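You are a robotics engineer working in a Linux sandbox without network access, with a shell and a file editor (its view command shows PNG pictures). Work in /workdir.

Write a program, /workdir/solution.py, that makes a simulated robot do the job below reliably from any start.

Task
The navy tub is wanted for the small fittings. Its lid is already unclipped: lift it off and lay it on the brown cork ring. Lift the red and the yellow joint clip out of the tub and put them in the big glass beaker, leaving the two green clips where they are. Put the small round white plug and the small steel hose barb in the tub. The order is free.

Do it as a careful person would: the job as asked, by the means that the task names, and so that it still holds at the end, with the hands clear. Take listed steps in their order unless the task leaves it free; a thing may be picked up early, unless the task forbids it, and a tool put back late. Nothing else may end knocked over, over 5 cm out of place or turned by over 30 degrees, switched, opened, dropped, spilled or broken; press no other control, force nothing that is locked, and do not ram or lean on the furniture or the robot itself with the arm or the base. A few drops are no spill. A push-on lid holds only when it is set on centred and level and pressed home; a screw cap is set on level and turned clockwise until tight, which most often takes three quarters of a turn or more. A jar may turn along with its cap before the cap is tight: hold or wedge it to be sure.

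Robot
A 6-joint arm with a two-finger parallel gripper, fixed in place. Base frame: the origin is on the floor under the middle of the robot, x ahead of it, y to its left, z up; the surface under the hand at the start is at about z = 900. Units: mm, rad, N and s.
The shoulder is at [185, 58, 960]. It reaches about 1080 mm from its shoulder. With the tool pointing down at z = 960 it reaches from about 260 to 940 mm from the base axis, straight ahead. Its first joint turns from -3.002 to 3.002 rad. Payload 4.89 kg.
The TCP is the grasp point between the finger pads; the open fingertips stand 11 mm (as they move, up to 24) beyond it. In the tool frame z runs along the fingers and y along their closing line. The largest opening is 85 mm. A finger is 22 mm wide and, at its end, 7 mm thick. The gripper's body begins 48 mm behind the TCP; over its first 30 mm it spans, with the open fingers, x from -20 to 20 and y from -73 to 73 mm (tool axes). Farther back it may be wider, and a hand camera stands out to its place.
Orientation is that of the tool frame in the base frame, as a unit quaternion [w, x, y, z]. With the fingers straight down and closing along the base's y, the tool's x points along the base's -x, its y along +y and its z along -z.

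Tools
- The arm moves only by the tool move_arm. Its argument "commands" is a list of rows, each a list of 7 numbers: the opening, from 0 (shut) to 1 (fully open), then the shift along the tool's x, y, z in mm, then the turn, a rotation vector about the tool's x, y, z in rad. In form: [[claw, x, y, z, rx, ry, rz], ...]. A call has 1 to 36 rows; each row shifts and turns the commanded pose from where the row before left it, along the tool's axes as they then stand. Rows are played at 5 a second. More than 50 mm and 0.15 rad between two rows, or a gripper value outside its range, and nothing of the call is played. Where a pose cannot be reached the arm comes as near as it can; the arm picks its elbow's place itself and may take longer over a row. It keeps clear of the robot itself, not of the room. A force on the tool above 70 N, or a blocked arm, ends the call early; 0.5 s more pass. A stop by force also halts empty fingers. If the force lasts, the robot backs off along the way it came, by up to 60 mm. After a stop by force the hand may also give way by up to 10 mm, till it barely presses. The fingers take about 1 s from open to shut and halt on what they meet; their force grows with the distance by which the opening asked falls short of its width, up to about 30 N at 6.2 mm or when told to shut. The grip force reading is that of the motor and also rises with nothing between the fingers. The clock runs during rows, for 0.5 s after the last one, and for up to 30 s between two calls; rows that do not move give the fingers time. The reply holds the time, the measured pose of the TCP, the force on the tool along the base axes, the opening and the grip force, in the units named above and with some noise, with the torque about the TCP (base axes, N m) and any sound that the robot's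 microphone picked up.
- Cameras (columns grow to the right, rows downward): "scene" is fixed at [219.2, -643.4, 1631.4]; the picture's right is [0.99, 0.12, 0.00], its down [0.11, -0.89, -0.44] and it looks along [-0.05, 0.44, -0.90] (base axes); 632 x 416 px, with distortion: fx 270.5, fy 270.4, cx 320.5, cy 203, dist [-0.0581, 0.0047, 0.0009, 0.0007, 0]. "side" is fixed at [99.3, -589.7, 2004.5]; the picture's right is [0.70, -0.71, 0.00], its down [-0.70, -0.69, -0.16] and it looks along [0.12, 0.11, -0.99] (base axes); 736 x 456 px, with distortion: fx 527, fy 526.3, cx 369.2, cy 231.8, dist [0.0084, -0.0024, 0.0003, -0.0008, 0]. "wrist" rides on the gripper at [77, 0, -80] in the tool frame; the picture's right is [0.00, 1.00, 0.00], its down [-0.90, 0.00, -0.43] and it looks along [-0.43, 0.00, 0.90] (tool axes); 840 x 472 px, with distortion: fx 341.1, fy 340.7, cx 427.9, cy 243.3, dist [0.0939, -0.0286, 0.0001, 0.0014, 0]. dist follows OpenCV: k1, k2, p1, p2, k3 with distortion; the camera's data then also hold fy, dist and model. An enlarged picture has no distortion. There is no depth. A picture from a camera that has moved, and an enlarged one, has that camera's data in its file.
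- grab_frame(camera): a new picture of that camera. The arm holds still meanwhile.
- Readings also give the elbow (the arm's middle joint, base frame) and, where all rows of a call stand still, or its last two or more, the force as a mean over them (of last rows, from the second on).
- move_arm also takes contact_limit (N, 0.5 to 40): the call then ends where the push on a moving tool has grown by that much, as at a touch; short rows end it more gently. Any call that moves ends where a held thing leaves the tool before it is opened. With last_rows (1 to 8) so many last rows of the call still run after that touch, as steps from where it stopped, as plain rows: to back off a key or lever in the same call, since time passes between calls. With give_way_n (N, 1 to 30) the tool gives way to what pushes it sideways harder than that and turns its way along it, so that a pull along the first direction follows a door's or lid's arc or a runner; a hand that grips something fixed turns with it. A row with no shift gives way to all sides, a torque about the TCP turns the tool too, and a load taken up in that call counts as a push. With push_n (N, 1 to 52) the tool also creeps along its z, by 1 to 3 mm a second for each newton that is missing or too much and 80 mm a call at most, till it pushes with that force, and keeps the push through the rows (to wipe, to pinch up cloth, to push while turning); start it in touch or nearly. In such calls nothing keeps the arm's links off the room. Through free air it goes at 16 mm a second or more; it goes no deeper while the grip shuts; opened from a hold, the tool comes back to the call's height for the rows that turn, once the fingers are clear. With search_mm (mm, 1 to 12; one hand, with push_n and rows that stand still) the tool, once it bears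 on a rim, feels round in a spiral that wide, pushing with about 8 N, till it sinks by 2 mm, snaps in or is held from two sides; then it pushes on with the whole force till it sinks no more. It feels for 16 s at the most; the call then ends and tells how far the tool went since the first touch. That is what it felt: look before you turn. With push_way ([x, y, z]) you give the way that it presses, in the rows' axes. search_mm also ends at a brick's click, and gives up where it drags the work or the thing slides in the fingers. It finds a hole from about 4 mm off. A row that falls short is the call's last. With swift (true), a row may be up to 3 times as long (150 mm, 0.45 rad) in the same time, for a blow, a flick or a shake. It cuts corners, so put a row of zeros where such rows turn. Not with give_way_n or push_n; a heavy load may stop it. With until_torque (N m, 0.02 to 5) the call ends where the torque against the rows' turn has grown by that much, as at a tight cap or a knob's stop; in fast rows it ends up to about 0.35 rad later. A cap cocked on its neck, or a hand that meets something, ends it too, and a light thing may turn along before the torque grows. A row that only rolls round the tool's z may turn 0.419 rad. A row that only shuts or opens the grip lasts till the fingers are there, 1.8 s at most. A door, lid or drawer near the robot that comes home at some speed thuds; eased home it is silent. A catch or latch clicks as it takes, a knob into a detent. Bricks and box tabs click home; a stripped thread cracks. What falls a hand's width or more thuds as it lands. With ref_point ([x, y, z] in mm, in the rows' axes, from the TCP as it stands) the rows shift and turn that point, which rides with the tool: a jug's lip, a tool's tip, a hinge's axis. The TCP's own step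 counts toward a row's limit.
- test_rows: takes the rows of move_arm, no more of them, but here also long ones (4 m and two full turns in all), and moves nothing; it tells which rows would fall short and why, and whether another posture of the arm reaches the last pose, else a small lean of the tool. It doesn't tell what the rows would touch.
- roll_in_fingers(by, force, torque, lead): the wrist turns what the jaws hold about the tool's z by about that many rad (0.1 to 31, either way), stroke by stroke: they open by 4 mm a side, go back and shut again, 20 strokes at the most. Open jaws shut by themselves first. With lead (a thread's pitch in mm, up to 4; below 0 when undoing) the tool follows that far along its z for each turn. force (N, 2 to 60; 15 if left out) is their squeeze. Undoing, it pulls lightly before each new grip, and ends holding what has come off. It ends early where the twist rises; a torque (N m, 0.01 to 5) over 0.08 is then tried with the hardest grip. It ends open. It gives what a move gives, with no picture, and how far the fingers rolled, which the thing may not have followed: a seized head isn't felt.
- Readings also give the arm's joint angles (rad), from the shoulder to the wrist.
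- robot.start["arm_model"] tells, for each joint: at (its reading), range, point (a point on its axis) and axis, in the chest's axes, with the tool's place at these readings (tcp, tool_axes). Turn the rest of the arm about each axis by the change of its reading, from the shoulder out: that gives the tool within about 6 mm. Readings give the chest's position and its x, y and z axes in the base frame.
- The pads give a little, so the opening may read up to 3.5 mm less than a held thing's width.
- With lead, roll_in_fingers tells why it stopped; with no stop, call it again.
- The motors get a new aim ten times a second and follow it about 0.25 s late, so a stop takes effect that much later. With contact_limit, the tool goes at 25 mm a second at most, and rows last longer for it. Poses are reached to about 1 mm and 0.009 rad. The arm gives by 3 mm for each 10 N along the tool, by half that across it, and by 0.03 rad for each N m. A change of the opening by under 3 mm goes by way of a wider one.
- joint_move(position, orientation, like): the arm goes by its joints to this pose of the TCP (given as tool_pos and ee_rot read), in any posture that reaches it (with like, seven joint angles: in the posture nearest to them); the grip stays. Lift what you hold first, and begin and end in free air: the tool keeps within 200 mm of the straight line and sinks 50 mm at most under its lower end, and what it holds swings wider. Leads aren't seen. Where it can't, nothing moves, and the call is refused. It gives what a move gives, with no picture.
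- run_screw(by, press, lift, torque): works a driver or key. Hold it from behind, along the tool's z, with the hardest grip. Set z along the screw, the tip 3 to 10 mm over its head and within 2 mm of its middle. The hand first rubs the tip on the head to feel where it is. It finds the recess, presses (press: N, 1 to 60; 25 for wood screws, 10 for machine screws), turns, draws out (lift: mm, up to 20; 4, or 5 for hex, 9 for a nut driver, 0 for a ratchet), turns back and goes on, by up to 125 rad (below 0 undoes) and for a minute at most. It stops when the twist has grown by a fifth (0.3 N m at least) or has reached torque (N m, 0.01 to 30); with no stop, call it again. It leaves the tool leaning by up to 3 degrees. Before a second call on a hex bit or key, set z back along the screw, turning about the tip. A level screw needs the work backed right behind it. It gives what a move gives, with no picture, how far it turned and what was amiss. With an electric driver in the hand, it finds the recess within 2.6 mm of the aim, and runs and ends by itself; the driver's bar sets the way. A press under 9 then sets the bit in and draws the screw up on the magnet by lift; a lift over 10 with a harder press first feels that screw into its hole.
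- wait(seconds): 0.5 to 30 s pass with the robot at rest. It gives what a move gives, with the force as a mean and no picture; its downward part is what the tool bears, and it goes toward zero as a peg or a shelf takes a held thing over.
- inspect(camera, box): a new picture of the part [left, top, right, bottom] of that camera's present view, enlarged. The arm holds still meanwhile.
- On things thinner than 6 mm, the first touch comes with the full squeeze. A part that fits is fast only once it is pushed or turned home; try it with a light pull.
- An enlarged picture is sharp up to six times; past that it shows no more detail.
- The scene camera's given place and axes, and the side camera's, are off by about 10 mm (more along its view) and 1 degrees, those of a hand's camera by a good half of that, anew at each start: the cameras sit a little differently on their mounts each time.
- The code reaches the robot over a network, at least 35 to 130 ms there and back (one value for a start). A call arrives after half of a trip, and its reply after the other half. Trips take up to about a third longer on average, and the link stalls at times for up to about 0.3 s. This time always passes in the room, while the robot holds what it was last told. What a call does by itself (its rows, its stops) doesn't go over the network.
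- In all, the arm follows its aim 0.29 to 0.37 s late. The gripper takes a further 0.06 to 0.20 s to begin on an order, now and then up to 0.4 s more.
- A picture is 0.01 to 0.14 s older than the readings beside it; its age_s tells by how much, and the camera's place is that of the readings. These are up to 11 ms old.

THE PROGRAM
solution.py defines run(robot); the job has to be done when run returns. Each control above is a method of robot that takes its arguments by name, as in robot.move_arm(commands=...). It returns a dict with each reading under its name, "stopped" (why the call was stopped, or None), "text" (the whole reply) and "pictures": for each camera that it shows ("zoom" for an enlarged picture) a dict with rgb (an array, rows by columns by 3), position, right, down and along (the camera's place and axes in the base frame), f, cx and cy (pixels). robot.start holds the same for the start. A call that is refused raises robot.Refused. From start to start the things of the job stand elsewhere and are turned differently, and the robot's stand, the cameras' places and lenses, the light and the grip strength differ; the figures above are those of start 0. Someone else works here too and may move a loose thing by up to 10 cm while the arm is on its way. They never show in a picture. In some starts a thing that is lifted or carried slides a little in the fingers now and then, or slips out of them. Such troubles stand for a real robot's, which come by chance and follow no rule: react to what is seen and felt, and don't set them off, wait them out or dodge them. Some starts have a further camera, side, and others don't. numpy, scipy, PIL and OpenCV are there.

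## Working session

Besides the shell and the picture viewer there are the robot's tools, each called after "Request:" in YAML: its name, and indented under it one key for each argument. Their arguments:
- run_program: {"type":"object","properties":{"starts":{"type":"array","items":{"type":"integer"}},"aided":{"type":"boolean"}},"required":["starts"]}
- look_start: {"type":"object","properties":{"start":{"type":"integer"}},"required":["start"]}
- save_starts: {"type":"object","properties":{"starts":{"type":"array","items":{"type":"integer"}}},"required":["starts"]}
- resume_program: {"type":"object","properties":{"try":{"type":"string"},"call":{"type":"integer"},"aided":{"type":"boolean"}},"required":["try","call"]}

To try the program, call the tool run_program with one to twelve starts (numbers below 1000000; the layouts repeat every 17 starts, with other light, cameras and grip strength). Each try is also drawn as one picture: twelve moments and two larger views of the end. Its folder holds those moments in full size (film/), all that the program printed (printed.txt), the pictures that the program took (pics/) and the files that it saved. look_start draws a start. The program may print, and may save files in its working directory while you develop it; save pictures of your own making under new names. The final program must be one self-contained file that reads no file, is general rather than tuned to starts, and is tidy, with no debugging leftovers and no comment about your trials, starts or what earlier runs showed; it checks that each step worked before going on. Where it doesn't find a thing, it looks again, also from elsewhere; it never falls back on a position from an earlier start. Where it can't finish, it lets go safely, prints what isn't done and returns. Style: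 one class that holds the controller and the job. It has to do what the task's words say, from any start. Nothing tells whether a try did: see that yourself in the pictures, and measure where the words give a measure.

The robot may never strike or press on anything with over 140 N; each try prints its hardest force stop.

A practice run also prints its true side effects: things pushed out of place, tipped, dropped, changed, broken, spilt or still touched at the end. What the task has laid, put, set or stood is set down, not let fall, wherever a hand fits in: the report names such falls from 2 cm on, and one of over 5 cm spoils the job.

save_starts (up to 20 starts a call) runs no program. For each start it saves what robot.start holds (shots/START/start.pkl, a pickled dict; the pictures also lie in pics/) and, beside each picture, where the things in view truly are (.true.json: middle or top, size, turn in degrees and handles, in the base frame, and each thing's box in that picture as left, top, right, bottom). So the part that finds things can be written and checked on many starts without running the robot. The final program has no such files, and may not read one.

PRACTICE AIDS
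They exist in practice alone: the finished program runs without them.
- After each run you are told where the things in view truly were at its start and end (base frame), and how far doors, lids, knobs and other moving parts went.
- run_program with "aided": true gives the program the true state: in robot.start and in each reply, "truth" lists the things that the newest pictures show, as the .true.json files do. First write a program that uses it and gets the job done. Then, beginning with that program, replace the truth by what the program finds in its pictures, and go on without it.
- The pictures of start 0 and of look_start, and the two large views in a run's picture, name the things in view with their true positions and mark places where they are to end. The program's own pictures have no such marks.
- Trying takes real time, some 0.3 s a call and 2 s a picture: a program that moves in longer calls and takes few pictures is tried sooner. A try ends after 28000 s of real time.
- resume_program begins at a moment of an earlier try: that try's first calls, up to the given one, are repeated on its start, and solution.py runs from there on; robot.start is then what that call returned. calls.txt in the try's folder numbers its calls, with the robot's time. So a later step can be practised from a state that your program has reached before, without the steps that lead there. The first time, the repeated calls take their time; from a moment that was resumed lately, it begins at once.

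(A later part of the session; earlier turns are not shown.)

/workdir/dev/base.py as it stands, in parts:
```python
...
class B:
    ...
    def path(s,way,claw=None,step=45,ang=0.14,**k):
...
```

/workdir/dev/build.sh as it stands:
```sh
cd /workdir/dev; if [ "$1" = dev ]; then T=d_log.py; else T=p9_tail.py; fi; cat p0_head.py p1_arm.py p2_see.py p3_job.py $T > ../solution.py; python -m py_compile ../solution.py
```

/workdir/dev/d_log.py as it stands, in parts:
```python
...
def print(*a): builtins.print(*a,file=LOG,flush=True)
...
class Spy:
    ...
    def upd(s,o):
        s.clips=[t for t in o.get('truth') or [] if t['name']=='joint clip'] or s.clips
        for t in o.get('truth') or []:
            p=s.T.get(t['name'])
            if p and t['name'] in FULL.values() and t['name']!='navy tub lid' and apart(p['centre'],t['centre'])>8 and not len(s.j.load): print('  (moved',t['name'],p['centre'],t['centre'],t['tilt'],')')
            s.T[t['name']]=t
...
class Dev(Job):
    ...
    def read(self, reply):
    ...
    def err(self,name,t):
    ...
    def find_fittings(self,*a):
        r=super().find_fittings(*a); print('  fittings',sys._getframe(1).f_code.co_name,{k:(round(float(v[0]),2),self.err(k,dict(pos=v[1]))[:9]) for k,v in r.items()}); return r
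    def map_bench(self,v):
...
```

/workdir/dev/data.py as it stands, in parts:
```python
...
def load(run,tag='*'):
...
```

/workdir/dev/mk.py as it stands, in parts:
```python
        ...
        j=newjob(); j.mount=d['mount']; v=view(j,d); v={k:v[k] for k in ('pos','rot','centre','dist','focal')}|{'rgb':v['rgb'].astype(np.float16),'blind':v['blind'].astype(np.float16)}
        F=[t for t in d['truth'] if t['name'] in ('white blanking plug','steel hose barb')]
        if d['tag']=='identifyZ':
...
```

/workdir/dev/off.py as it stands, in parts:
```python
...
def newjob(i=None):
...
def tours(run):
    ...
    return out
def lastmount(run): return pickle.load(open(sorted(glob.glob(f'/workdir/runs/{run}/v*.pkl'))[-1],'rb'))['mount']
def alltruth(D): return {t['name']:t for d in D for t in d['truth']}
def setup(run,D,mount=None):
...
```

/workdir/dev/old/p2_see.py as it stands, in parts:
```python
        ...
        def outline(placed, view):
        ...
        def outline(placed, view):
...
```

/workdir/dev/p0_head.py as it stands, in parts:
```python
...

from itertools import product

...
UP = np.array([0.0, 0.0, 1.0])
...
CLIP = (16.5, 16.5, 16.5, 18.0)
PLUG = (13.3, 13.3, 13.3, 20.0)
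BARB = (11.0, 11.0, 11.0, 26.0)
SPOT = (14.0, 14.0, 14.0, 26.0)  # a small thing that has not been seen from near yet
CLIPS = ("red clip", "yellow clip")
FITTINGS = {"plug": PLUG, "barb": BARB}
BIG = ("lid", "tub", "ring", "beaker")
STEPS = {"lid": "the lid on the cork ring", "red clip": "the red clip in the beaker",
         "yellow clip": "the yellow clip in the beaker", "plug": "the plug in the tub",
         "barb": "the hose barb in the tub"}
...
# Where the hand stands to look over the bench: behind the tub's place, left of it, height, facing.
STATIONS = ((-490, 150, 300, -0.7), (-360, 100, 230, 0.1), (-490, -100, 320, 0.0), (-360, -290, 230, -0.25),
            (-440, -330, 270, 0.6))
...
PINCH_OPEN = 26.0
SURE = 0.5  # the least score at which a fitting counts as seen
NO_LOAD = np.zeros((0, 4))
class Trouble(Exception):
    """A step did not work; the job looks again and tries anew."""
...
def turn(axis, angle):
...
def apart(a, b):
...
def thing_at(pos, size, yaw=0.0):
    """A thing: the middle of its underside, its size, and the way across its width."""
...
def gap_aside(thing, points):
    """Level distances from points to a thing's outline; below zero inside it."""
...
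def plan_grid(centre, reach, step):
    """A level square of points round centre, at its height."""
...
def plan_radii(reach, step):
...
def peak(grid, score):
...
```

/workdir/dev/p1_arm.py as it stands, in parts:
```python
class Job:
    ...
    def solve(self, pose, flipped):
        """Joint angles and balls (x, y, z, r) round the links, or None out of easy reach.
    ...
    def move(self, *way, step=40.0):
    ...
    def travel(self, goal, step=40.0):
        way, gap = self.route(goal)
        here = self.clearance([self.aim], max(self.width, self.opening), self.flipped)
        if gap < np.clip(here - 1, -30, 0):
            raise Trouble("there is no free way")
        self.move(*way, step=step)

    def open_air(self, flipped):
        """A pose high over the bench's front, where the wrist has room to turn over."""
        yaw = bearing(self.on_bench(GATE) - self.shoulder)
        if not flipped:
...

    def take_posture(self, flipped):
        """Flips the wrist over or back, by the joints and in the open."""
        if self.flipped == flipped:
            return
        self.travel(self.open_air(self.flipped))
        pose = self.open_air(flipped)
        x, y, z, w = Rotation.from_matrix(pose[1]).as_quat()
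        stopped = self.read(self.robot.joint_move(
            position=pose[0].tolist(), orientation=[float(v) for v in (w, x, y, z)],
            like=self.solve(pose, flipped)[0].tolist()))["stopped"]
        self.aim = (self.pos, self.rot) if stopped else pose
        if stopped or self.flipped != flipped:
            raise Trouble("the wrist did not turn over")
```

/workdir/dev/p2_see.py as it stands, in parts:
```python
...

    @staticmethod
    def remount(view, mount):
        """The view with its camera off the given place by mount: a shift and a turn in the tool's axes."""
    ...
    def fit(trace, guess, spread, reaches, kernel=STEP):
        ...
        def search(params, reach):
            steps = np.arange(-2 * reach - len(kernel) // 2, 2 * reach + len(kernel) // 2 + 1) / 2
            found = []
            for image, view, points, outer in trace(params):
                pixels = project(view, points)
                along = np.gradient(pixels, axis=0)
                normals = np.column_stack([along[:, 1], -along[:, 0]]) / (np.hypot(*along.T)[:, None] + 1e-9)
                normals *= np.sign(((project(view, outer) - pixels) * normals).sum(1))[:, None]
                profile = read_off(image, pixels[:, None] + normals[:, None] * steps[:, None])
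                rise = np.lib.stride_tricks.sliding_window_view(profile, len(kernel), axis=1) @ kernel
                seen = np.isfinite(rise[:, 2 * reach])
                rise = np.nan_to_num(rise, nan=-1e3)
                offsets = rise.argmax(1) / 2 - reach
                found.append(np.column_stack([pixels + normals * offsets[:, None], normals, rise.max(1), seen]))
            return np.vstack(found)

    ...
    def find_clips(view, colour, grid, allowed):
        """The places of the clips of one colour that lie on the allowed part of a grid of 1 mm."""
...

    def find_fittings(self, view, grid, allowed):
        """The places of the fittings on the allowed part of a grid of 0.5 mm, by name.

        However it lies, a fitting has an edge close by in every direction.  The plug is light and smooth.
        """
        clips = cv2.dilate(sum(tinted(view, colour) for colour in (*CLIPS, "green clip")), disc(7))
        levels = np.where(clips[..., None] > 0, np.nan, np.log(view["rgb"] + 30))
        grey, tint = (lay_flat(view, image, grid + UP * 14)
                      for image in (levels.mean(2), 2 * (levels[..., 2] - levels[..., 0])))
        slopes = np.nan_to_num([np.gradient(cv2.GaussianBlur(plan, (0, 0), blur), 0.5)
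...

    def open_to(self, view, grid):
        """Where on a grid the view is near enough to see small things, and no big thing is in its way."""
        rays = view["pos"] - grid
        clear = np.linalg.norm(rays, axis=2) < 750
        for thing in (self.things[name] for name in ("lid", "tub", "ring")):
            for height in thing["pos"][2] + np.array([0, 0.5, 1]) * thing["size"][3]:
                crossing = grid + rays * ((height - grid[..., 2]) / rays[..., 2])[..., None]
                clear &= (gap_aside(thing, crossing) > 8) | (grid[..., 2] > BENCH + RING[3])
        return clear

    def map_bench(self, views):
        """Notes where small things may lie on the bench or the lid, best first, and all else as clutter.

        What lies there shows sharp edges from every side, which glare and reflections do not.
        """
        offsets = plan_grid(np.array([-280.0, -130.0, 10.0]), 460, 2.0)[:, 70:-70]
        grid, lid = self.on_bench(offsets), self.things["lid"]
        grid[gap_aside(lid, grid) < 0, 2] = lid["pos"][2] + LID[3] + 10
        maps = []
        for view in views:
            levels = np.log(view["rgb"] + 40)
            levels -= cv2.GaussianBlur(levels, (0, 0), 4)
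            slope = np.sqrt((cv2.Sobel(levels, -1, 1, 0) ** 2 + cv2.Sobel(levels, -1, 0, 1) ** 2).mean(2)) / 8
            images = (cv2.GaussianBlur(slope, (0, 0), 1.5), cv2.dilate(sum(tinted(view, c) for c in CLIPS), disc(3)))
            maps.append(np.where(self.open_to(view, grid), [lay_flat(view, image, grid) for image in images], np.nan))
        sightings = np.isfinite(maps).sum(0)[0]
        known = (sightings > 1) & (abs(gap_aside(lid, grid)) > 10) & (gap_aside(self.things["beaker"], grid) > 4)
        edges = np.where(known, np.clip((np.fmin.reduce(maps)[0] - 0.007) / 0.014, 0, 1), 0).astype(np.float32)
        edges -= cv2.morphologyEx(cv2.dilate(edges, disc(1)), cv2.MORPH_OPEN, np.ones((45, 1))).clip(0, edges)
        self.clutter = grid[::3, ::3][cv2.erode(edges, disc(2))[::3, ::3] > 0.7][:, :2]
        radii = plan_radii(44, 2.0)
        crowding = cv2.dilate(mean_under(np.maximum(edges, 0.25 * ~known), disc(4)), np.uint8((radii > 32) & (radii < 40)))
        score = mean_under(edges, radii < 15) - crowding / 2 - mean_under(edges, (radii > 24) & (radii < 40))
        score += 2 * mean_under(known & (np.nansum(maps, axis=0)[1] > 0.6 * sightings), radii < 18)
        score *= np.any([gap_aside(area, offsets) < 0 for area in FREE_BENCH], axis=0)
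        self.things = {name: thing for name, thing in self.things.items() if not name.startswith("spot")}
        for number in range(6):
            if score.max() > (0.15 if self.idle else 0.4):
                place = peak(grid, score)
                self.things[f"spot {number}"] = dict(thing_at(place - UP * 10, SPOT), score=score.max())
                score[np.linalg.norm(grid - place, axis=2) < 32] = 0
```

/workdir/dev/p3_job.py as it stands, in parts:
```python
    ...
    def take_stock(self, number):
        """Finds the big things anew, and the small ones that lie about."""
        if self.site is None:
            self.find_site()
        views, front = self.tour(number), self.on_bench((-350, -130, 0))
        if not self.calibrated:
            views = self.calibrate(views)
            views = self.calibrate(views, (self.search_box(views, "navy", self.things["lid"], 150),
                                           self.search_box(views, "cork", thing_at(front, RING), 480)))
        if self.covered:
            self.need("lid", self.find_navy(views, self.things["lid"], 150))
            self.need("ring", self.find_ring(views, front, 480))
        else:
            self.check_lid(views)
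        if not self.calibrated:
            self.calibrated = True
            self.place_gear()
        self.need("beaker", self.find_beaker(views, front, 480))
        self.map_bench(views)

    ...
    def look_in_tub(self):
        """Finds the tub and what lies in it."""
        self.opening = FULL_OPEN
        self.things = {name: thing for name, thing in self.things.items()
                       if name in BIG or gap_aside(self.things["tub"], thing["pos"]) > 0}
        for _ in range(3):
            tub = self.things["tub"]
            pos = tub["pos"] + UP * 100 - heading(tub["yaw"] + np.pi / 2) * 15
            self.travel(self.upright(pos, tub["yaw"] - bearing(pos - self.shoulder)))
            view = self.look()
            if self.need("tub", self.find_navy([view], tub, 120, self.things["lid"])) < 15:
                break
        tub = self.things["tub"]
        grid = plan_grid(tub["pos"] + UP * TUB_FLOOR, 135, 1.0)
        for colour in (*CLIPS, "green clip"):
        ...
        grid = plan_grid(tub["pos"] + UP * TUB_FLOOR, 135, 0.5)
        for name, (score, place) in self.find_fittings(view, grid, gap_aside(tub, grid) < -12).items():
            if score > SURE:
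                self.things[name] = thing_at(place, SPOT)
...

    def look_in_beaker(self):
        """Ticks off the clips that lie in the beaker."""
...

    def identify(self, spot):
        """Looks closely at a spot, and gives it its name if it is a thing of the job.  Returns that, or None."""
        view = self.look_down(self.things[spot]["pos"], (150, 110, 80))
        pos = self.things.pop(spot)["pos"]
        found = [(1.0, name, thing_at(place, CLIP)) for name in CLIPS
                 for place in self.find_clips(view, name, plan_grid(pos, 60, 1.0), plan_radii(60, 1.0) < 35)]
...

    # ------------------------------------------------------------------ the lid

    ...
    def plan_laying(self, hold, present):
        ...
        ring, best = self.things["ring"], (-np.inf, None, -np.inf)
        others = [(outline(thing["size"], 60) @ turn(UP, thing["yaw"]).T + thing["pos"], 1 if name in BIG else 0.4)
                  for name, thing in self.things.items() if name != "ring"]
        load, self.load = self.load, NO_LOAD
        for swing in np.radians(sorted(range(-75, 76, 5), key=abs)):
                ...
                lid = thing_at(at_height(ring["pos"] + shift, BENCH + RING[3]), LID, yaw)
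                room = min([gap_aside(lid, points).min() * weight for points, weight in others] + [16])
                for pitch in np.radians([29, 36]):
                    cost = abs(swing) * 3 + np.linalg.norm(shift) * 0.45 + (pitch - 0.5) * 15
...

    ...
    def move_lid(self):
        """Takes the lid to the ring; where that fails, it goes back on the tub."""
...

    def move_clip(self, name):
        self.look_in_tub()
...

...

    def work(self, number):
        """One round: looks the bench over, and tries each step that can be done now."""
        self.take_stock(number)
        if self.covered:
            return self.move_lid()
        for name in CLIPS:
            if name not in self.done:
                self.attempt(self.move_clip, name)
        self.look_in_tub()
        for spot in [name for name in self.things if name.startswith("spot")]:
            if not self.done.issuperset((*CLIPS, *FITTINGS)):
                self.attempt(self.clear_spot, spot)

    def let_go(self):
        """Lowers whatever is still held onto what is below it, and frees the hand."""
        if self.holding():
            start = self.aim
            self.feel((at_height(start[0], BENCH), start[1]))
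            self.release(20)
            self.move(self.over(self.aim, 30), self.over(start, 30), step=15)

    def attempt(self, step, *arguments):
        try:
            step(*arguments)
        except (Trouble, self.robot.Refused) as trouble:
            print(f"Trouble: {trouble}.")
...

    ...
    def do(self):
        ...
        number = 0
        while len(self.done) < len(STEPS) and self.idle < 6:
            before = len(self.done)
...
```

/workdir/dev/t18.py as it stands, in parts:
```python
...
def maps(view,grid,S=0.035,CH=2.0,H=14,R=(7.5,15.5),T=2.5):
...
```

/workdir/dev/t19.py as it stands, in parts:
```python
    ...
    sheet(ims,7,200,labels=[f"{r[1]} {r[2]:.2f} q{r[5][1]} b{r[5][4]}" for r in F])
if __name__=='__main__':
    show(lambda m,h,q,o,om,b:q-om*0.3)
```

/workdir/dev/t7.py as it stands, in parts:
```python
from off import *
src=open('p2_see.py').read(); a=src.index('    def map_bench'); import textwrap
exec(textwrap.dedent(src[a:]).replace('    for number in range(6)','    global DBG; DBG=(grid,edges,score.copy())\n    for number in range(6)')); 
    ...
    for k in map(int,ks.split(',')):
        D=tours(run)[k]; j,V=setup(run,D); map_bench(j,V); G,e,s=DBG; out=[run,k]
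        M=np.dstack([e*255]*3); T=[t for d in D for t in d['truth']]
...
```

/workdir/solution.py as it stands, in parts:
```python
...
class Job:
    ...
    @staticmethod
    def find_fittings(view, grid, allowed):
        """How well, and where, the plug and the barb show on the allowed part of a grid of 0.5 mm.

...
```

```bash
cd /workdir/dev; python - <<'E'
s=open('p2_see.py').read()
a=s.index("    @staticmethod\n    def runs_on"); b=s.index("    def find_fittings")
s=s[:a]+"    @staticmethod\n"+s[b:].replace("def find_fittings(self, view","def find_fittings(view")
a=s.index("        found = []\n        for _ in range(2):\n            best, distance"); b=s.index("    def open_to")
s=s[:a]+'''        found = {}
        for _ in FITTINGS:
            best, distance = score.max(), np.linalg.norm(grid - peak(grid, score), axis=2)
            place = np.average(grid.reshape(-1, 3), 0, ((score - best + 0.25).clip(0) * (distance < 12)).ravel())
            inner = np.linalg.norm(grid - place, axis=2) < 7
            glints, light = np.hypot(*slopes[0])[inner].mean(), np.mean(grey[inner] > np.log(90))
            if best + glints / 3 > LIKELY:
                name = "plug" if glints < 0.07 and light > 0.5 else "barb"
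                found.setdefault(name, dict(thing_at(place, FITTING), score=best + glints / 3))
            score[distance < 28] = 0
        return found

'''+s[b:]
s=s.replace('''"""The places of the fittings on the allowed part of a grid of 0.5 mm, by name.''','''"""The fittings on the allowed part of a grid of 0.5 mm, by name.''')
s=s.replace("        self.clutter = grid[::3, ::3]","        if self.covered:\n            self.clutter = grid[::3, ::3]")
s=s.replace("place - UP * 10, SPOT)","place - UP * 10, FITTING)")
open('p2_see.py','w').write(s)
s=open('p0_head.py').read()
a=s.index("PLUG = ("); b=s.index("\nCLIPS = ")
s=s[:a]+"FITTING = (14.0, 14.0, 14.0, 26.0)  # the plug or the barb, however it lies\n"+s[b:]
s=s.replace('FITTINGS = {"plug": PLUG, "barb": BARB}','FITTINGS = ("plug", "barb")')
s=s.replace("SURE = 0.5  # the least score at which a fitting counts as seen","LIKELY, SURE = 0.47, 0.83  # scores from which a shape is taken for a fitting")
open('p0_head.py','w').write(s)
s=open('p3_job.py').read()
a=s.index("        for name, (score, place) in self.find_fittings(view, grid, gap_aside(tub"); b=s.index("    def look_in_beaker")
s=s[:a]+'''        fittings = self.find_fittings(view, grid, gap_aside(tub, grid) < -8)
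        self.things.update(fittings)
        self.done = self.done.difference(FITTINGS).union(fittings)

'''+s[b:]
a=s.index("        found = [(1.0, name, thing_at(place, CLIP))"); b=s.index("    # ------------------------------------------------------------------ the lid")
s=s[:a]+'''        found = {name: thing_at(place, CLIP) for name in CLIPS
                 for place in self.find_clips(view, name, plan_grid(pos, 60, 1.0), plan_radii(60, 1.0) < 35)}
        found.update(self.find_fittings(view, plan_grid(pos, 56, 0.5), plan_radii(56, 0.5) < 22))
        for name, thing in found.items():
            gaps = np.linalg.norm(self.clutter - thing["pos"][:2], axis=1)
            doubtful = name == "barb" and thing["score"] < SURE and (gaps < 16).any()
            if name not in self.done and not doubtful:
                self.things[name], self.clutter = thing, self.clutter[gaps > 24]
                return name
        return None

'''+s[b:]
s=s.replace('''        """Looks closely at a spot, and gives it its name if it is a thing of the job.  Returns that, or None."""''','''        """Looks closely at a spot.  Returns the name of the thing to be moved that lies there, or None.

        A shape that is only somewhat like the barb, and has lain there from the first, is left alone.
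        """''')
open('p3_job.py','w').write(s)
s=open('d_log.py').read()
s=s.replace("{k:(round(float(v[0]),2),self.err(k,dict(pos=v[1]))[:9]) for k,v in r.items()}","{k:(round(float(v['score']),2),self.err(k,v)[:9]) for k,v in r.items()}")
open('d_log.py','w').write(s)
E
grep -n 'SPOT\|PLUG\|BARB\|FITTINGS\[' p*.py; sed -i 's/j,V=setup(run,D); map_bench/j,V=setup(run,D); j.idle=1; map_bench/' t7.py; python t7.py 018_start21:0,1 018_start22:0,1 018_start24:0,1 018_start23:0,3
```

```text
018_start21 0 barb(3) 0.90 plug(2) 0.55 [-190, 142] 0.42 [-242, 266] 0.19
018_start21 1 barb(2) 0.92 [-252, 256] 0.76 [-202, 142] 0.53 plug(4) 0.34 [-244, -294] 0.20 [-358, 220] 0.17
018_start22 0 barb(2) 0.93 [26, -356] 0.74 [-186, 198] 0.23 plug(4) 0.22 [-516, 258] 0.22
018_start22 1 barb(2) 0.80 plug(6) 0.39 [-210, 154] 0.36 [-258, 250] 0.23 [-218, -6] 0.16 [-236, -326] 0.15
018_start24 0 barb(1) 0.63 [-224, 136] 0.38 plug(14) 0.32 [-496, -474] 0.28 [-284, 236] 0.27 [-380, 196] 0.18
018_start24 1 barb(3) 0.54 [-196, 146] 0.34 [-490, -448] 0.31 plug(13) 0.29 [-386, -490] 0.27 [-258, 250] 0.25
018_start23 0 barb(1) 0.91 plug(2) 0.56 [-220, 142] 0.47 [-274, 252] 0.27
018_start23 3 barb(3) 0.94 [-254, 256] 0.65 plug(7) 0.50 [-208, 142] 0.47 [-248, -144] 0.17
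```

View /workdir/dev/t.png

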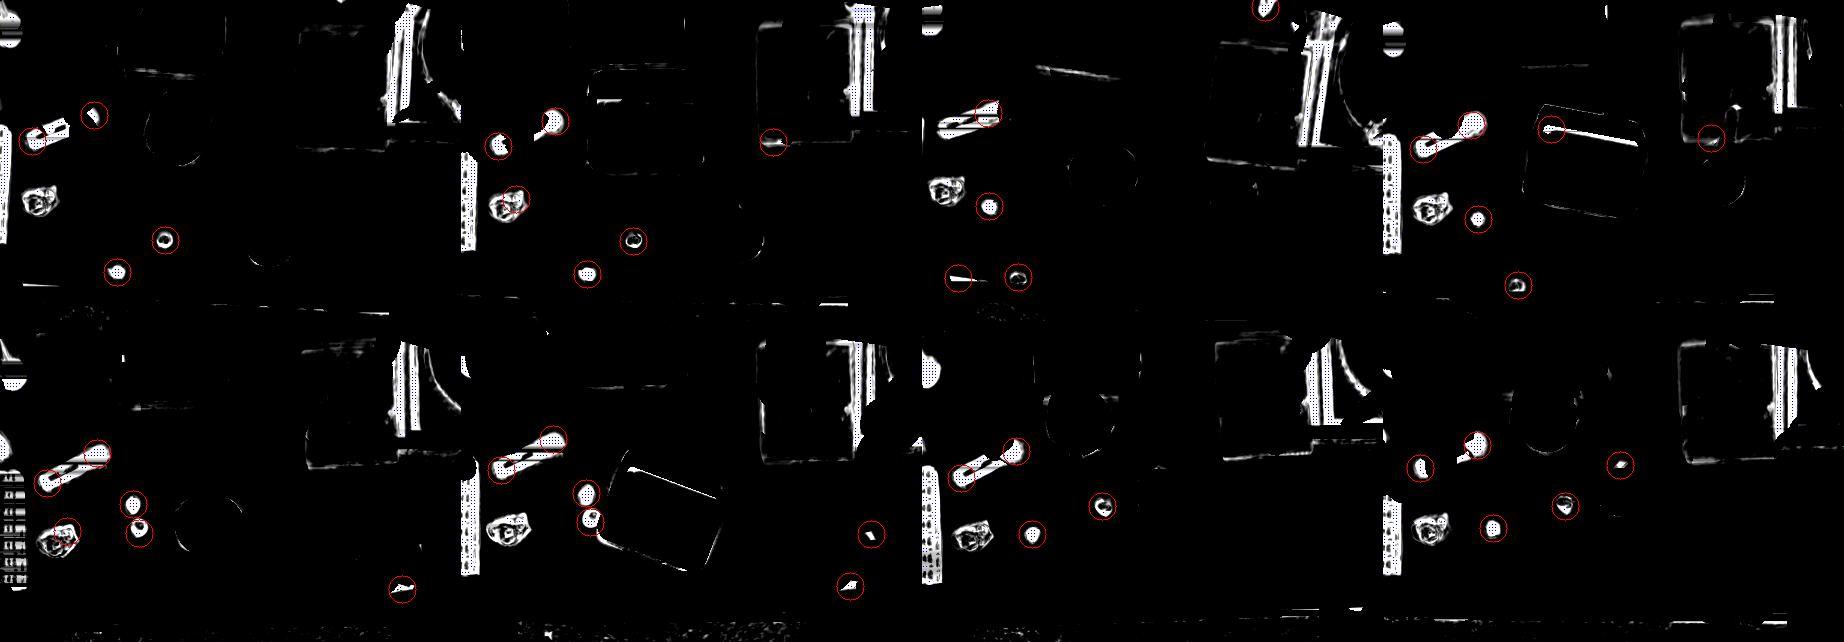

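```bash
cd /workdir/dev; cat > t22.py <<'E'
from off import *
import textwrap
src=open('p2_see.py').read(); src=textwrap.dedent(src[src.index('    def map_bench'):])
a=src.index('    sightings ='); head=src[:a]+'    return grid,offsets,maps\n'; tail='def rest(self,grid,offsets,maps):\n    lid=self.things["lid"]\n'+src[a:]
if not os.path.exists('/tmp/maps.pkl'):
    exec(head); M=[]
    for run in sorted(os.path.basename(r) for p in sys.argv[1:] for r in glob.glob('/workdir/runs/'+p)):
        TT=tours(run); site=load(run)[-1]['site']
        for k,D in enumerate(TT[:4] if run[:3]!='019' else TT[2::2]):
            j,V=setup(run,D); j.site=site; g,o,m=map_bench(j,V); T=alltruth(D)
            F=[(n[-4:],T[n]['centre']) for n in ('white blanking plug','steel hose barb') if n in T and gap_aside(j.things['tub'],np.array(T[n]['centre']))>0]
            F+=list({('clip',tuple(t['centre'])) for d in D for t in d['truth'] if t['name']=='joint clip' and min(gap_aside(j.things[n],np.array(t['centre'])) for n in ('tub','beaker'))>0})
            M.append((run,k,j.things,site,g.astype(np.float32),np.array(m,np.float16),F))
    pickle.dump((o,M),open('/tmp/maps.pkl','wb'))
O,M=pickle.load(open('/tmp/maps.pkl','rb'))
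def test(label,*subs):
    t=tail
    for a,b in subs: assert a in t,a; t=t.replace(a,b)
    G={}; exec(t,globals(),G); R={}; j=newjob(); j.idle=1
    for run,k,things,site,g,m,F in M:
        j.things=dict(things); j.site=site; G['rest'](j,g.astype(float),O,m.astype(np.float32)); S=[t for n,t in j.things.items() if 'spot' in n]
        for n,c in F:
            s=[t for t in S if apart(t['pos'],c)<18]; R.setdefault(n,[]).append((round(float(s[0]['score']),2) if s else 0,run[-2:],k)); S=[t for t in S if apart(t['pos'],c)>=18]
        for t in S:
            p=(t['pos']-site['pos'])@turn(UP,site['yaw']); R.setdefault('marker' if p[1]>115 and -300<p[0]<-160 else 'stain' if p[1]>180 else 'false',[]).append((round(float(t['score']),2),p[:2].astype(int).tolist()))
    print(label)
    for n in sorted(R): r=sorted(R[n],reverse=n in('marker','stain','false')); print('  ',n,len(r),[x[0] for x in r[:10]],r[0][1:],r[1][1:])
if __name__=='__main__':
    test('now')
    old='np.fmin.reduce(maps)[0]'
    test('mean2',(old,'np.sort(maps,axis=0)[:2,0].mean(0)'))
    test('geo2',(old,'np.sqrt(np.sort(maps,axis=0)[:2,0].prod(0))'))
    test('2nd if 3+',(old,'np.where(sightings>2,np.sqrt(np.sort(maps,axis=0)[:2,0].prod(0)),np.fmin.reduce(maps)[0])'))
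    test('lower',('- 0.007) / 0.014','- 0.005) / 0.009'))
E
rm -f /tmp/maps.pkl; python t22.py '017_*' '018_*' '019_*'
```

```text
now
   barb 34 [0.28, 0.54, 0.63, 0.76, 0.78, 0.8, 0.8, 0.8, 0.81, 0.81] ('30', 0) ('24', 1)
   clip 3 [2.18, 2.5, 2.67] ('26', 2) ('18', 2)
   false 37 [0.61, 0.58, 0.41, 0.39, 0.35, 0.33, 0.33, 0.33, 0.33, 0.31] ([-136, 126],) ([-106, 113],)
   marker 72 [0.76, 0.75, 0.74, 0.71, 0.65, 0.55, 0.53, 0.53, 0.51, 0.47] ([-252, 255],) ([-266, 248],)
   plug 35 [0, 0, 0, 0, 0.28, 0.29, 0.33, 0.34, 0.39, 0.39] ('25', 1) ('25', 2)
   stain 17 [0.39, 0.36, 0.31, 0.27, 0.22, 0.22, 0.2, 0.2, 0.2, 0.19] ([-314, 235],) ([-311, 235],)
mean2
   barb 34 [0.3, 0.46, 0.54, 0.82, 0.82, 0.85, 0.85, 0.87, 0.87, 0.92] ('30', 0) ('24', 1)
   clip 3 [2.2, 2.45, 2.59] ('26', 2) ('18', 2)
   false 88 [0.58, 0.57, 0.5, 0.5, 0.49, 0.49, 0.46, 0.46, 0.45, 0.45] ([-137, 127],) ([-106, 113],)
   marker 69 [0.78, 0.77, 0.76, 0.6, 0.54, 0.54, 0.53, 0.45, 0.42, 0.41] ([-266, 248],) ([-250, 257],)
   plug 35 [0, 0, 0, 0, 0.4, 0.4, 0.43, 0.59, 0.6, 0.61] ('25', 1) ('25', 2)
   stain 11 [0.37, 0.34, 0.3, 0.3, 0.24, 0.23, 0.23, 0.23, 0.22, 0.2] ([-567, 204],) ([-315, 233],)
geo2
   barb 34 [0.3, 0.47, 0.54, 0.81, 0.85, 0.86, 0.86, 0.87, 0.89, 0.91] ('30', 0) ('24', 1)
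   clip 3 [2.2, 2.45, 2.61] ('26', 2) ('18', 2)
   false 66 [0.6, 0.6, 0.48, 0.47, 0.46, 0.46, 0.44, 0.44, 0.43, 0.43] ([-106, 113],) ([-136, 126],)
   marker 72 [0.78, 0.78, 0.76, 0.63, 0.55, 0.55, 0.54, 0.53, 0.45, 0.42] ([-250, 257],) ([-266, 248],)
   plug 35 [0, 0, 0, 0, 0.38, 0.38, 0.39, 0.53, 0.55, 0.56] ('25', 1) ('25', 2)
   stain 15 [0.34, 0.3, 0.25, 0.25, 0.25, 0.25, 0.25, 0.24, 0.23, 0.22] ([-315, 233],) ([-313, 234],)
2nd if 3+
   barb 34 [0.34, 0.54, 0.54, 0.8, 0.81, 0.81, 0.81, 0.86, 0.89, 0.91] ('30', 0) ('24', 0)
   clip 3 [2.2, 2.45, 2.61] ('26', 2) ('18', 2)
   false 45 [0.61, 0.58, 0.47, 0.46, 0.44, 0.43, 0.42, 0.42, 0.41, 0.4] ([-136, 126],) ([-106, 113],)
   marker 72 [0.76, 0.75, 0.74, 0.71, 0.65, 0.55, 0.53, 0.5, 0.49, 0.46] ([-252, 255],) ([-266, 248],)
   plug 35 [0, 0, 0, 0, 0.29, 0.38, 0.38, 0.53, 0.55, 0.56] ('25', 1) ('25', 2)
   stain 21 [0.34, 0.31, 0.3, 0.25, 0.25, 0.25, 0.25, 0.23, 0.23, 0.23] ([-315, 233],) ([-367, 208],)
lower
   barb 34 [0.26, 0.47, 0.53, 0.81, 0.82, 0.83, 0.83, 0.83, 0.87, 0.91] ('30', 0) ('24', 1)
   clip 3 [2.2, 2.34, 2.51] ('26', 2) ('18', 2)
   false 66 [0.66, 0.66, 0.55, 0.5, 0.49, 0.44, 0.42, 0.4, 0.39, 0.38] ([-106, 113],) ([-136, 126],)
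   marker 73 [0.82, 0.77, 0.76, 0.73, 0.66, 0.59, 0.54, 0.52, 0.51, 0.5] ([-250, 257],) ([-266, 248],)
   plug 35 [0, 0, 0, 0, 0.33, 0.36, 0.48, 0.54, 0.59, 0.59] ('25', 1) ('25', 2)
   stain 14 [0.34, 0.31, 0.24, 0.23, 0.21, 0.21, 0.2, 0.19, 0.18, 0.18] ([-314, 235],) ([-311, 235],)
```

```bash
cd /workdir/dev; python - <<'E'
s=open('p2_see.py').read()
s=s.replace('''        edges = np.where(known, np.clip((np.fmin.reduce(maps)[0] - 0.007) / 0.014, 0, 1), 0).astype(np.float32)
''','''        weakest = np.sqrt(np.sort(maps, axis=0)[:2, 0].prod(0))
        edges = np.where(known, np.clip((weakest - 0.007) / 0.014, 0, 1), 0).astype(np.float32)
''')
s=s.replace('''        self.things = {name: thing for name, thing in self.things.items() if not name.startswith("spot")}
''','''        self.things = {name: self.things[name] for name in BIG}
''')
s=s.replace("(0.15 if self.idle else 0.4)","(0.15 if self.idle > 1 else 0.3)")
open('p2_see.py','w').write(s)
s=open('p3_job.py').read()
a=s.index("    def move_clip"); b=s.index("    def let_go")
s=s[:a]+'''    def work(self, number):
        """One round: looks the bench over, and tries once each step that can be done now."""
        self.take_stock(number)
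        if self.covered:
            return self.move_lid()
        untried = {*CLIPS, *FITTINGS}
        for name in CLIPS:
            if name not in self.done:
                self.look_in_tub()
                if name in self.things:
                    untried.remove(name)
                    self.attempt(self.carry, name)
                else:
                    self.attempt(self.look_in_beaker)
        self.look_in_tub()
        for spot in [name for name in self.things if name.startswith("spot")]:
            name = untried - self.done and self.attempt(self.identify, spot)
            if name:
                untried.discard(name)
                self.attempt(self.carry, name)

'''+s[b:]
s=s.replace("            step(*arguments)\n","            return step(*arguments)\n")
s=s.replace('''        others = [(outline(thing["size"], 60) @ turn(UP, thing["yaw"]).T + thing["pos"], 1 if name in BIG else 0.4)
                  for name, thing in self.things.items() if name != "ring"]
''','''        others = {name: outline(thing["size"], 60) @ turn(UP, thing["yaw"]).T + thing["pos"]
                  for name, thing in self.things.items() if name != "ring"}
''')
s=s.replace('''                room = min([gap_aside(lid, points).min() * weight for points, weight in others] + [16])
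''','''                gaps = {name: gap_aside(lid, points).min() for name, points in others.items()}
                room = min(16, *(gap if name in BIG else max(gap * 0.4, gap * 0.05 - 1) for name, gap in gaps.items()))
''')
open('p3_job.py','w').write(s)
E
cd ..; grep -B6 -A2 'found no way' runs/019_start25/log.txt runs/018_start23/log.txt | cut -d- -f2- | cut -c1-190; grep -B4 -A1 'left out' runs/018_start17/log.txt runs/018_start24/log.txt | cut -d- -f2- | cut -c1-190;  grep -B4 -A1 'no free way' runs/019_start25/log.txt | cut -c1-190
```

```text
  see lid take_stock [811. -16. 940.] 0.99 ERR 2.0 [ 1.7 -1.1]
  ring take_stock (0.99, 'ERR 0.7 [-0.5 -0.5]')
  see ring take_stock [ 615. -187.  900.] 0.99 ERR 0.7 [-0.5 -0.5]
  see beaker take_stock [ 395. -297.  900.] 0.95 ERR 1.7 [0.5 1.7]
  spots [([-496, -48], 0.9, ['barb']), ([-322, -74], 0.62, ['plug']), ([-218, 134], 0.55, [])]
. 20.4 take_posture travel move [ 473.  -76. 1200.] e [-0.   0.3 -0.2] 3 ask 26 w 26.4 F [0.7, -0.5, 0.0]
runs/019_start25/log.txt:Trouble: it found no way there; nothing moved.
ROUND 1 t 20.4 []
. 23.3 tour travel move [ 328.  148. 1200.] e [ 0.1 -0.6  0. ] 7 ask 85 w 85.2 F [0.2, -0.3, 0.1]
-
  spots [([-372, 112], 0.82, ['barb']), ([-324, -28], 0.71, ['plug']), ([-200, 154], 0.29, []), ([-256, 250], 0.21, [])]
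. 84.9 take_posture travel move [ 284. -355. 1199.] e [ 0.9  1.  -1.1] 4 ask 26 w 26.4 F [-0.5, -0.7, -0.1]
. 88.9 work move_lid lift_lid [ 356. -473. 1176.] e [  73.3 -117.   -24.5] 1863 ask 26 w 26.4 F [0.5, -0.1, 0.4]
Trouble: the lid's edge is hemmed in.
ROUND 3 t 88.9 []
. 90.7 take_posture travel move [ 356. -473. 1176.] e [-0.   0.1  0.3] 1 ask 26 w 26.4 F [-0.5, -0.2, 0.3]
runs/018_start23/log.txt:Trouble: it found no way there; nothing moved.
ROUND 4 t 90.7 []
. 92.4 take_posture travel move [ 356. -473. 1176.] e [-0.   0.1  0.3] 1 ask 26 w 26.4 F [0.5, -0.7, -0.3]
. 70.4 work take_stock tour [ 283. -355. 1200.] e [-73.5 118.   24.7] 1862 ask 24 w 23.9 F [-0.4, -0.6, -0.2]
. 72.9 tour travel move [ 357. -155. 1199.] e [-0.9 -0.9 -0.6] 4 ask 85 w 85.4 F [0.9, 0.6, -0.4]
. 75.8 tour travel move [ 416. -282. 1130.] e [ 0.3 -0.9  0. ] 6 ask 85 w 85.4 F [0.2, 0.2, -0.8]
. 78.7 tour travel move [ 187. -331. 1218.] e [ 5.2  1.7 -1.6] 8 ask 85 w 85.4 F [-0.2, -1.0, 0.4]
runs/018_start17/log.txt:A viewpoint is left out: the arm fell short.
. 81.5 tour travel move [ 140. -560. 1130.] e [-0.9 -0.6 -0.3] 6 ask 85 w 85.4 F [0.7, -0.5, 0.7]
-
. 62.2 work take_stock tour [ 284. -354. 1200.] e [-74.1 117.1  25. ] 1863 ask 24 w 24.2 F [-0.8, -0.6, -0.5]
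. 64.7 tour travel move [ 361. -155. 1200.] e [ 0.2  0.8 -0.5] 6 ask 85 w 85.1 F [0.6, 0.2, -0.1]
. 67.5 tour travel move [ 419. -282. 1130.] e [0. 0. 0.] 7 ask 85 w 85.1 F [-0.1, -0.5, 0.7]
. 70.1 tour travel move [ 192. -332. 1218.] e [ 6.3  1.4 -2.4] 10 ask 85 w 85.1 F [0.3, -0.1, 0.1]
runs/018_start24/log.txt:A viewpoint is left out: the arm fell short.
. 72.8 tour travel move [ 146. -560. 1130.] e [-0.2  0.6  0.5] 8 ask 85 w 85.1 F [-0.3, -0.1, 1.3]
Trouble: dropped on purpose.
. 159.3 look_down travel move [ 601.  202. 1050.] e [ 0.9 -0.1  0.3] 4 ask 85 w 85.5 F [-0.4, 0.3, -0.1]
  fittings identify {'plug': (0.15, 'ERR 230.5'), 'barb': (0.5, 'ERR 347.9')}
  route gap -38.5 to [ 610. -570. 1011.]
Trouble: there is no free way.
. 162.5 look_down travel move [ 588.  303. 1051.] e [ 0.5 -0.1  1. ] 6 ask 85 w 85.5 F [0.0, 0.1, -0.5]
```

```bash
cd /workdir; grep -A4 'found no way' runs/018_start23/log.txt | cut -c1-160; grep -n joint_move runs/018_start23/calls.txt runs/019_start25/calls.txt | cut -c1-330; grep -A30 'found no way' runs/019_start25/log.txt | grep -E 'take_posture|lift_lid' | head -3 | cut -c1-150
```

```text
Trouble: it found no way there; nothing moved.
ROUND 4 t 90.7 []
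. 92.4 take_posture travel move [ 356. -473. 1176.] e [-0.   0.1  0.3] 1 ask 26 w 26.4 F [0.5, -0.7, -0.3]
. 96.4 work take_stock tour [ 283. -356. 1200.] e [-73.1 117.3  25. ] 1859 ask 26 w 26.4 F [1.2, -1.1, 0.0]
. 98.9 tour travel move [ 326. -152. 1200.] e [-0.1  0.3 -0.1] 5 ask 85 w 85.2 F [0.0, -0.8, -0.3]
runs/018_start23/calls.txt:12:12 26.4 s joint_move
runs/018_start23/calls.txt:16:16 37.0 s joint_move
runs/018_start23/calls.txt:28:28 59.9 s joint_move
runs/018_start23/calls.txt:30:30 65.6 s joint_move
runs/018_start23/calls.txt:42:42 88.9 s joint_move
runs/018_start23/calls.txt:45:45 96.4 s joint_move
runs/018_start23/calls.txt:57:57 119.4 s joint_move
runs/018_start23/calls.txt:59:59 125.1 s joint_move
runs/018_start23/calls.txt:71:71 148.2 s joint_move
runs/019_start25/calls.txt:23:23 43.7 s joint_move
runs/019_start25/calls.txt:40:40 78.6 s joint_move
. 39.6 take_posture travel move [ 472.  -76. 1200.] e [-0.4  0.4  0. ] 6 ask 26 w 25.8 F [0.7, -0.2, 0.3]
. 43.7 work move_lid lift_lid [ 609. -102. 1175.] e [136.1 -25.3 -24.6] 1863 ask 26 w 25.8 F [-0.2, 0.2, 0.1]
. 46.0 lift_lid travel move [ 706.  -16. 1040.] e [-0.2 -0.  -0.4] 7 ask 26 w 25.8 F [-0.1, -0.8, 0.1]
```

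```bash
cd /workdir/dev; python - <<'E'
s=open('p1_arm.py').read()
a=s.index("    def take_posture")
s=s[:a]+'''    def take_posture(self, flipped):
        """Flips the wrist over or back, by the joints and in the open."""
        for _ in range(3):
            if self.flipped != flipped:
                self.travel(self.open_air(self.flipped))
                pose = self.open_air(flipped)
                x, y, z, w = Rotation.from_matrix(pose[1]).as_quat().tolist()
                with suppress(self.robot.Refused):
                    reply = self.read(self.robot.joint_move(position=pose[0].tolist(), orientation=[w, x, y, z],
                                                            like=self.solve(pose, flipped)[0].tolist()))
                    self.aim = (self.pos, self.rot) if reply["stopped"] else pose
        if self.flipped != flipped:
            raise Trouble("the wrist did not turn over")
'''
open('p1_arm.py','w').write(s)
s=open('p0_head.py').read()
s=s.replace("from itertools import product","from contextlib import suppress\nfrom itertools import product").replace("(-490, -100, 320, 0.0)","(-480, -100, 300, 0.0)")
open('p0_head.py','w').write(s)
E
cd ..; grep -B9 -A3 'met something' runs/018_start17/log.txt | cut -c1-170; grep -B7 -A3 'SOUND 296' runs/018_start17/log.txt | cut -c1-170;  grep -h 'put_in_beaker release\|release grip' runs/018_*/log.txt | grep beaker | cut -c1-120
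```

```text
. 112.0 look_in_tub travel move [ 604. -640. 1002.] e [1.6 1.7 2.1] 8 ask 85 w 85.0 F [0.4, -0.1, 0.5]
  see tub look_in_tub [ 611. -630.  900.] 0.94 ERR 1.9 [-1.8 -0.5]
  fittings look_in_tub {'plug': (0.0, 'ERR 539.3'), 'barb': (0.26, 'ERR 341.1')}
  grasp plan yellow clip ERR 3.2 [-1.8 -2.6] swing 0 lean 10 55.0 15.2
. 114.3 pick travel move [ 605. -589.  999.] e [2.7 2.4 2.2] 6 ask 55 w 54.8 F [0.2, 0.3, 0.1]
. 116.2 pick pick move [ 607. -591.  983.] e [3.2 2.2 2.1] 7 ask 55 w 54.8 F [-0.4, 0.1, 0.0]
  STOP t 119.0 ['pick', 'pick'] stopped in row 10: the force on the tool changed by as much as was asked; the commanded pose now lies on the r [ 612. -596.  940.]
. 119.0 pick pick feel [ 612. -596.  940.] e [2.9 3.5 8.7] 8 ask 55 w 54.8 F [-0.2, -0.1, 1.5]
. 121.2 pick pick move [ 601. -593.  997.] e [-1.  -1.1  0.6] 6 ask 55 w 54.8 F [-0.4, 0.3, -0.1]
Trouble: the fingers met something on their way down to the yellow clip.
. 123.0 look_in_tub travel move [ 601. -642. 1000.] e [-0.5 -0.8 -0.5] 8 ask 85 w 84.9 F [0.2, 0.3, 0.0]
  see tub look_in_tub [ 612. -630.  900.] 0.98 ERR 1.4 [-1.4  0. ]
  fittings look_in_tub {'plug': (0.0, 'ERR 480.4'), 'barb': (0.26, 'ERR 341.7')}
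. 286.1 pick pick move [ 330. -573.  993.] e [0.9 0.1 0.7] 6 ask 0 w 30.9 F [-1.2, 0.0, -0.5]
  picked red clip t 286.1 w 30.9
. 290.0 put_in_beaker travel move [  21. -649. 1086.] e [0.8 0.  1.4] 5 ask 0 w 30.9 F [0.7, 0.0, -0.5]
  see beaker put_in_beaker [  20. -649.  900.] 0.93 ERR 2.4 [-0.5  2.3]
. 292.0 carry put_in_beaker move [  21. -649. 1069.] e [0.4 0.4 0.7] 5 ask 0 w 30.9 F [-0.9, 0.3, 0.0]
. 295.4 carry put_in_beaker feel [  21. -649. 1007.] e [ 0.6 -0.   1.3] 5 ask 0 w 30.9 F [0.3, -0.6, -0.3]
  see beaker put_in_beaker [  20. -649.  900.] 0.91 ERR 2.2 [-0.2  2.1]
  SOUND 296.7 ['heard: thud']
. 296.7 put_in_beaker release grip [  21. -649. 1008.] e [ 0.5 -0.   1.4] 5 ask 37 w 37.4 F [-0.3, -0.3, 0.2]
. 297.9 clear_spot carry put_in_beaker [  21. -649. 1008.] e [ 0.5 -0.   1.4] 5 ask 37 w 37.4 F [0.6, -0.3, 0.2]
. 300.6 carry put_in_beaker move [  20. -649. 1087.] e [ 0.2 -0.   1.8] 5 ask 37 w 37.4 F [-0.3, -0.2, -0.1]
. 261.2 put_in_beaker release grip [  21. -649. 1008.] e [ 0.6 -0.3  2.2] 4 ask 39 w 39.3 F [-0.5, 0.1, -0.4]
. 296.7 put_in_beaker release grip [  21. -649. 1008.] e [ 0.5 -0.   1.4] 5 ask 37 w 37.4 F [-0.3, -0.3, 0.2]
. 111.7 put_in_beaker release grip [ 134. -524. 1006.] e [-0.3 -0.   0.6] 5 ask 39 w 38.8 F [-0.3, -0.2, -0.1]
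. 267.3 put_in_beaker release grip [ 135. -526. 1006.] e [ 0.1 -1.5 -0.4] 3 ask 38 w 37.5 F [-0.4, 0.2, 0.6]
. 101.7 put_in_beaker release grip [ 370. -203. 1006.] e [ 0.3 -0.   0.7] 4 ask 39 w 39.1 F [-0.2, 0.0, 0.2]
. 133.0 put_in_beaker release grip [ 371. -202. 1004.] e [ 0.8 -0.1 -1.5] 6 ask 38 w 37.5 F [0.3, -0.1, -0.5]
. 110.0 put_in_beaker release grip [ 131. -537. 1006.] e [1.1 0.9 0.3] 3 ask 39 w 39.3 F [-0.5, 0.0, 0.7]
. 144.0 put_in_beaker release grip [ 131. -536. 1006.] e [1.3 1.1 0.2] 1 ask 38 w 37.7 F [-0.3, -0.4, -0.3]
. 103.7 put_in_beaker release grip [ 134. -488. 1005.] e [-0.1 -0.2 -0.7] 3 ask 38 w 37.6 F [-0.2, -0.1, -0.2]
. 135.8 put_in_beaker release grip [ 136. -488. 1006.] e [ 1.3  0.2 -0.2] 4 ask 38 w 38.1 F [0.4, -0.3, 1.0]
. 105.6 put_in_beaker release grip [ 136. -648. 1007.] e [ 0.2 -0.2  1.2] 4 ask 39 w 38.3 F [-0.2, 0.3, -0.4]
. 138.4 put_in_beaker release grip [ 136. -648. 1005.] e [ 0.4  0.1 -0.5] 4 ask 38 w 38.2 F [-0.1, 0.9, -0.6]
. 104.3 put_in_beaker release grip [  -2. -598. 1007.] e [-0.9  0.2  1.1] 3 ask 39 w 38.8 F [0.2, -0.8, 0.7]
. 137.6 put_in_beaker release grip [  -2. -598. 1007.] e [-0.2  0.5  1.2] 8 ask 38 w 37.6 F [0.0, -0.8, 0.2]
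```

```bash
cd /workdir/dev; python - <<'E'
s=open('p1_arm.py').read()
s=s.replace('''        self.move(*way, step=step)

''','''        self.move(*way, step=step)
        if np.linalg.norm(self.pos - goal[0]) > 2 or Rotation.from_matrix(self.rot.T @ goal[1]).magnitude() > 0.015:
            self.aim = (self.pos, self.rot)

''')
open('p1_arm.py','w').write(s)
s=open('p3_job.py').read()
s=s.replace('''        while len(self.done) < len(STEPS) and self.idle < 6:''','''        while len(self.done) < len(STEPS) and self.idle < 6 and number < 20:''')
open('p3_job.py','w').write(s)
E
bash build.sh dev
```

```text
(no output)
```

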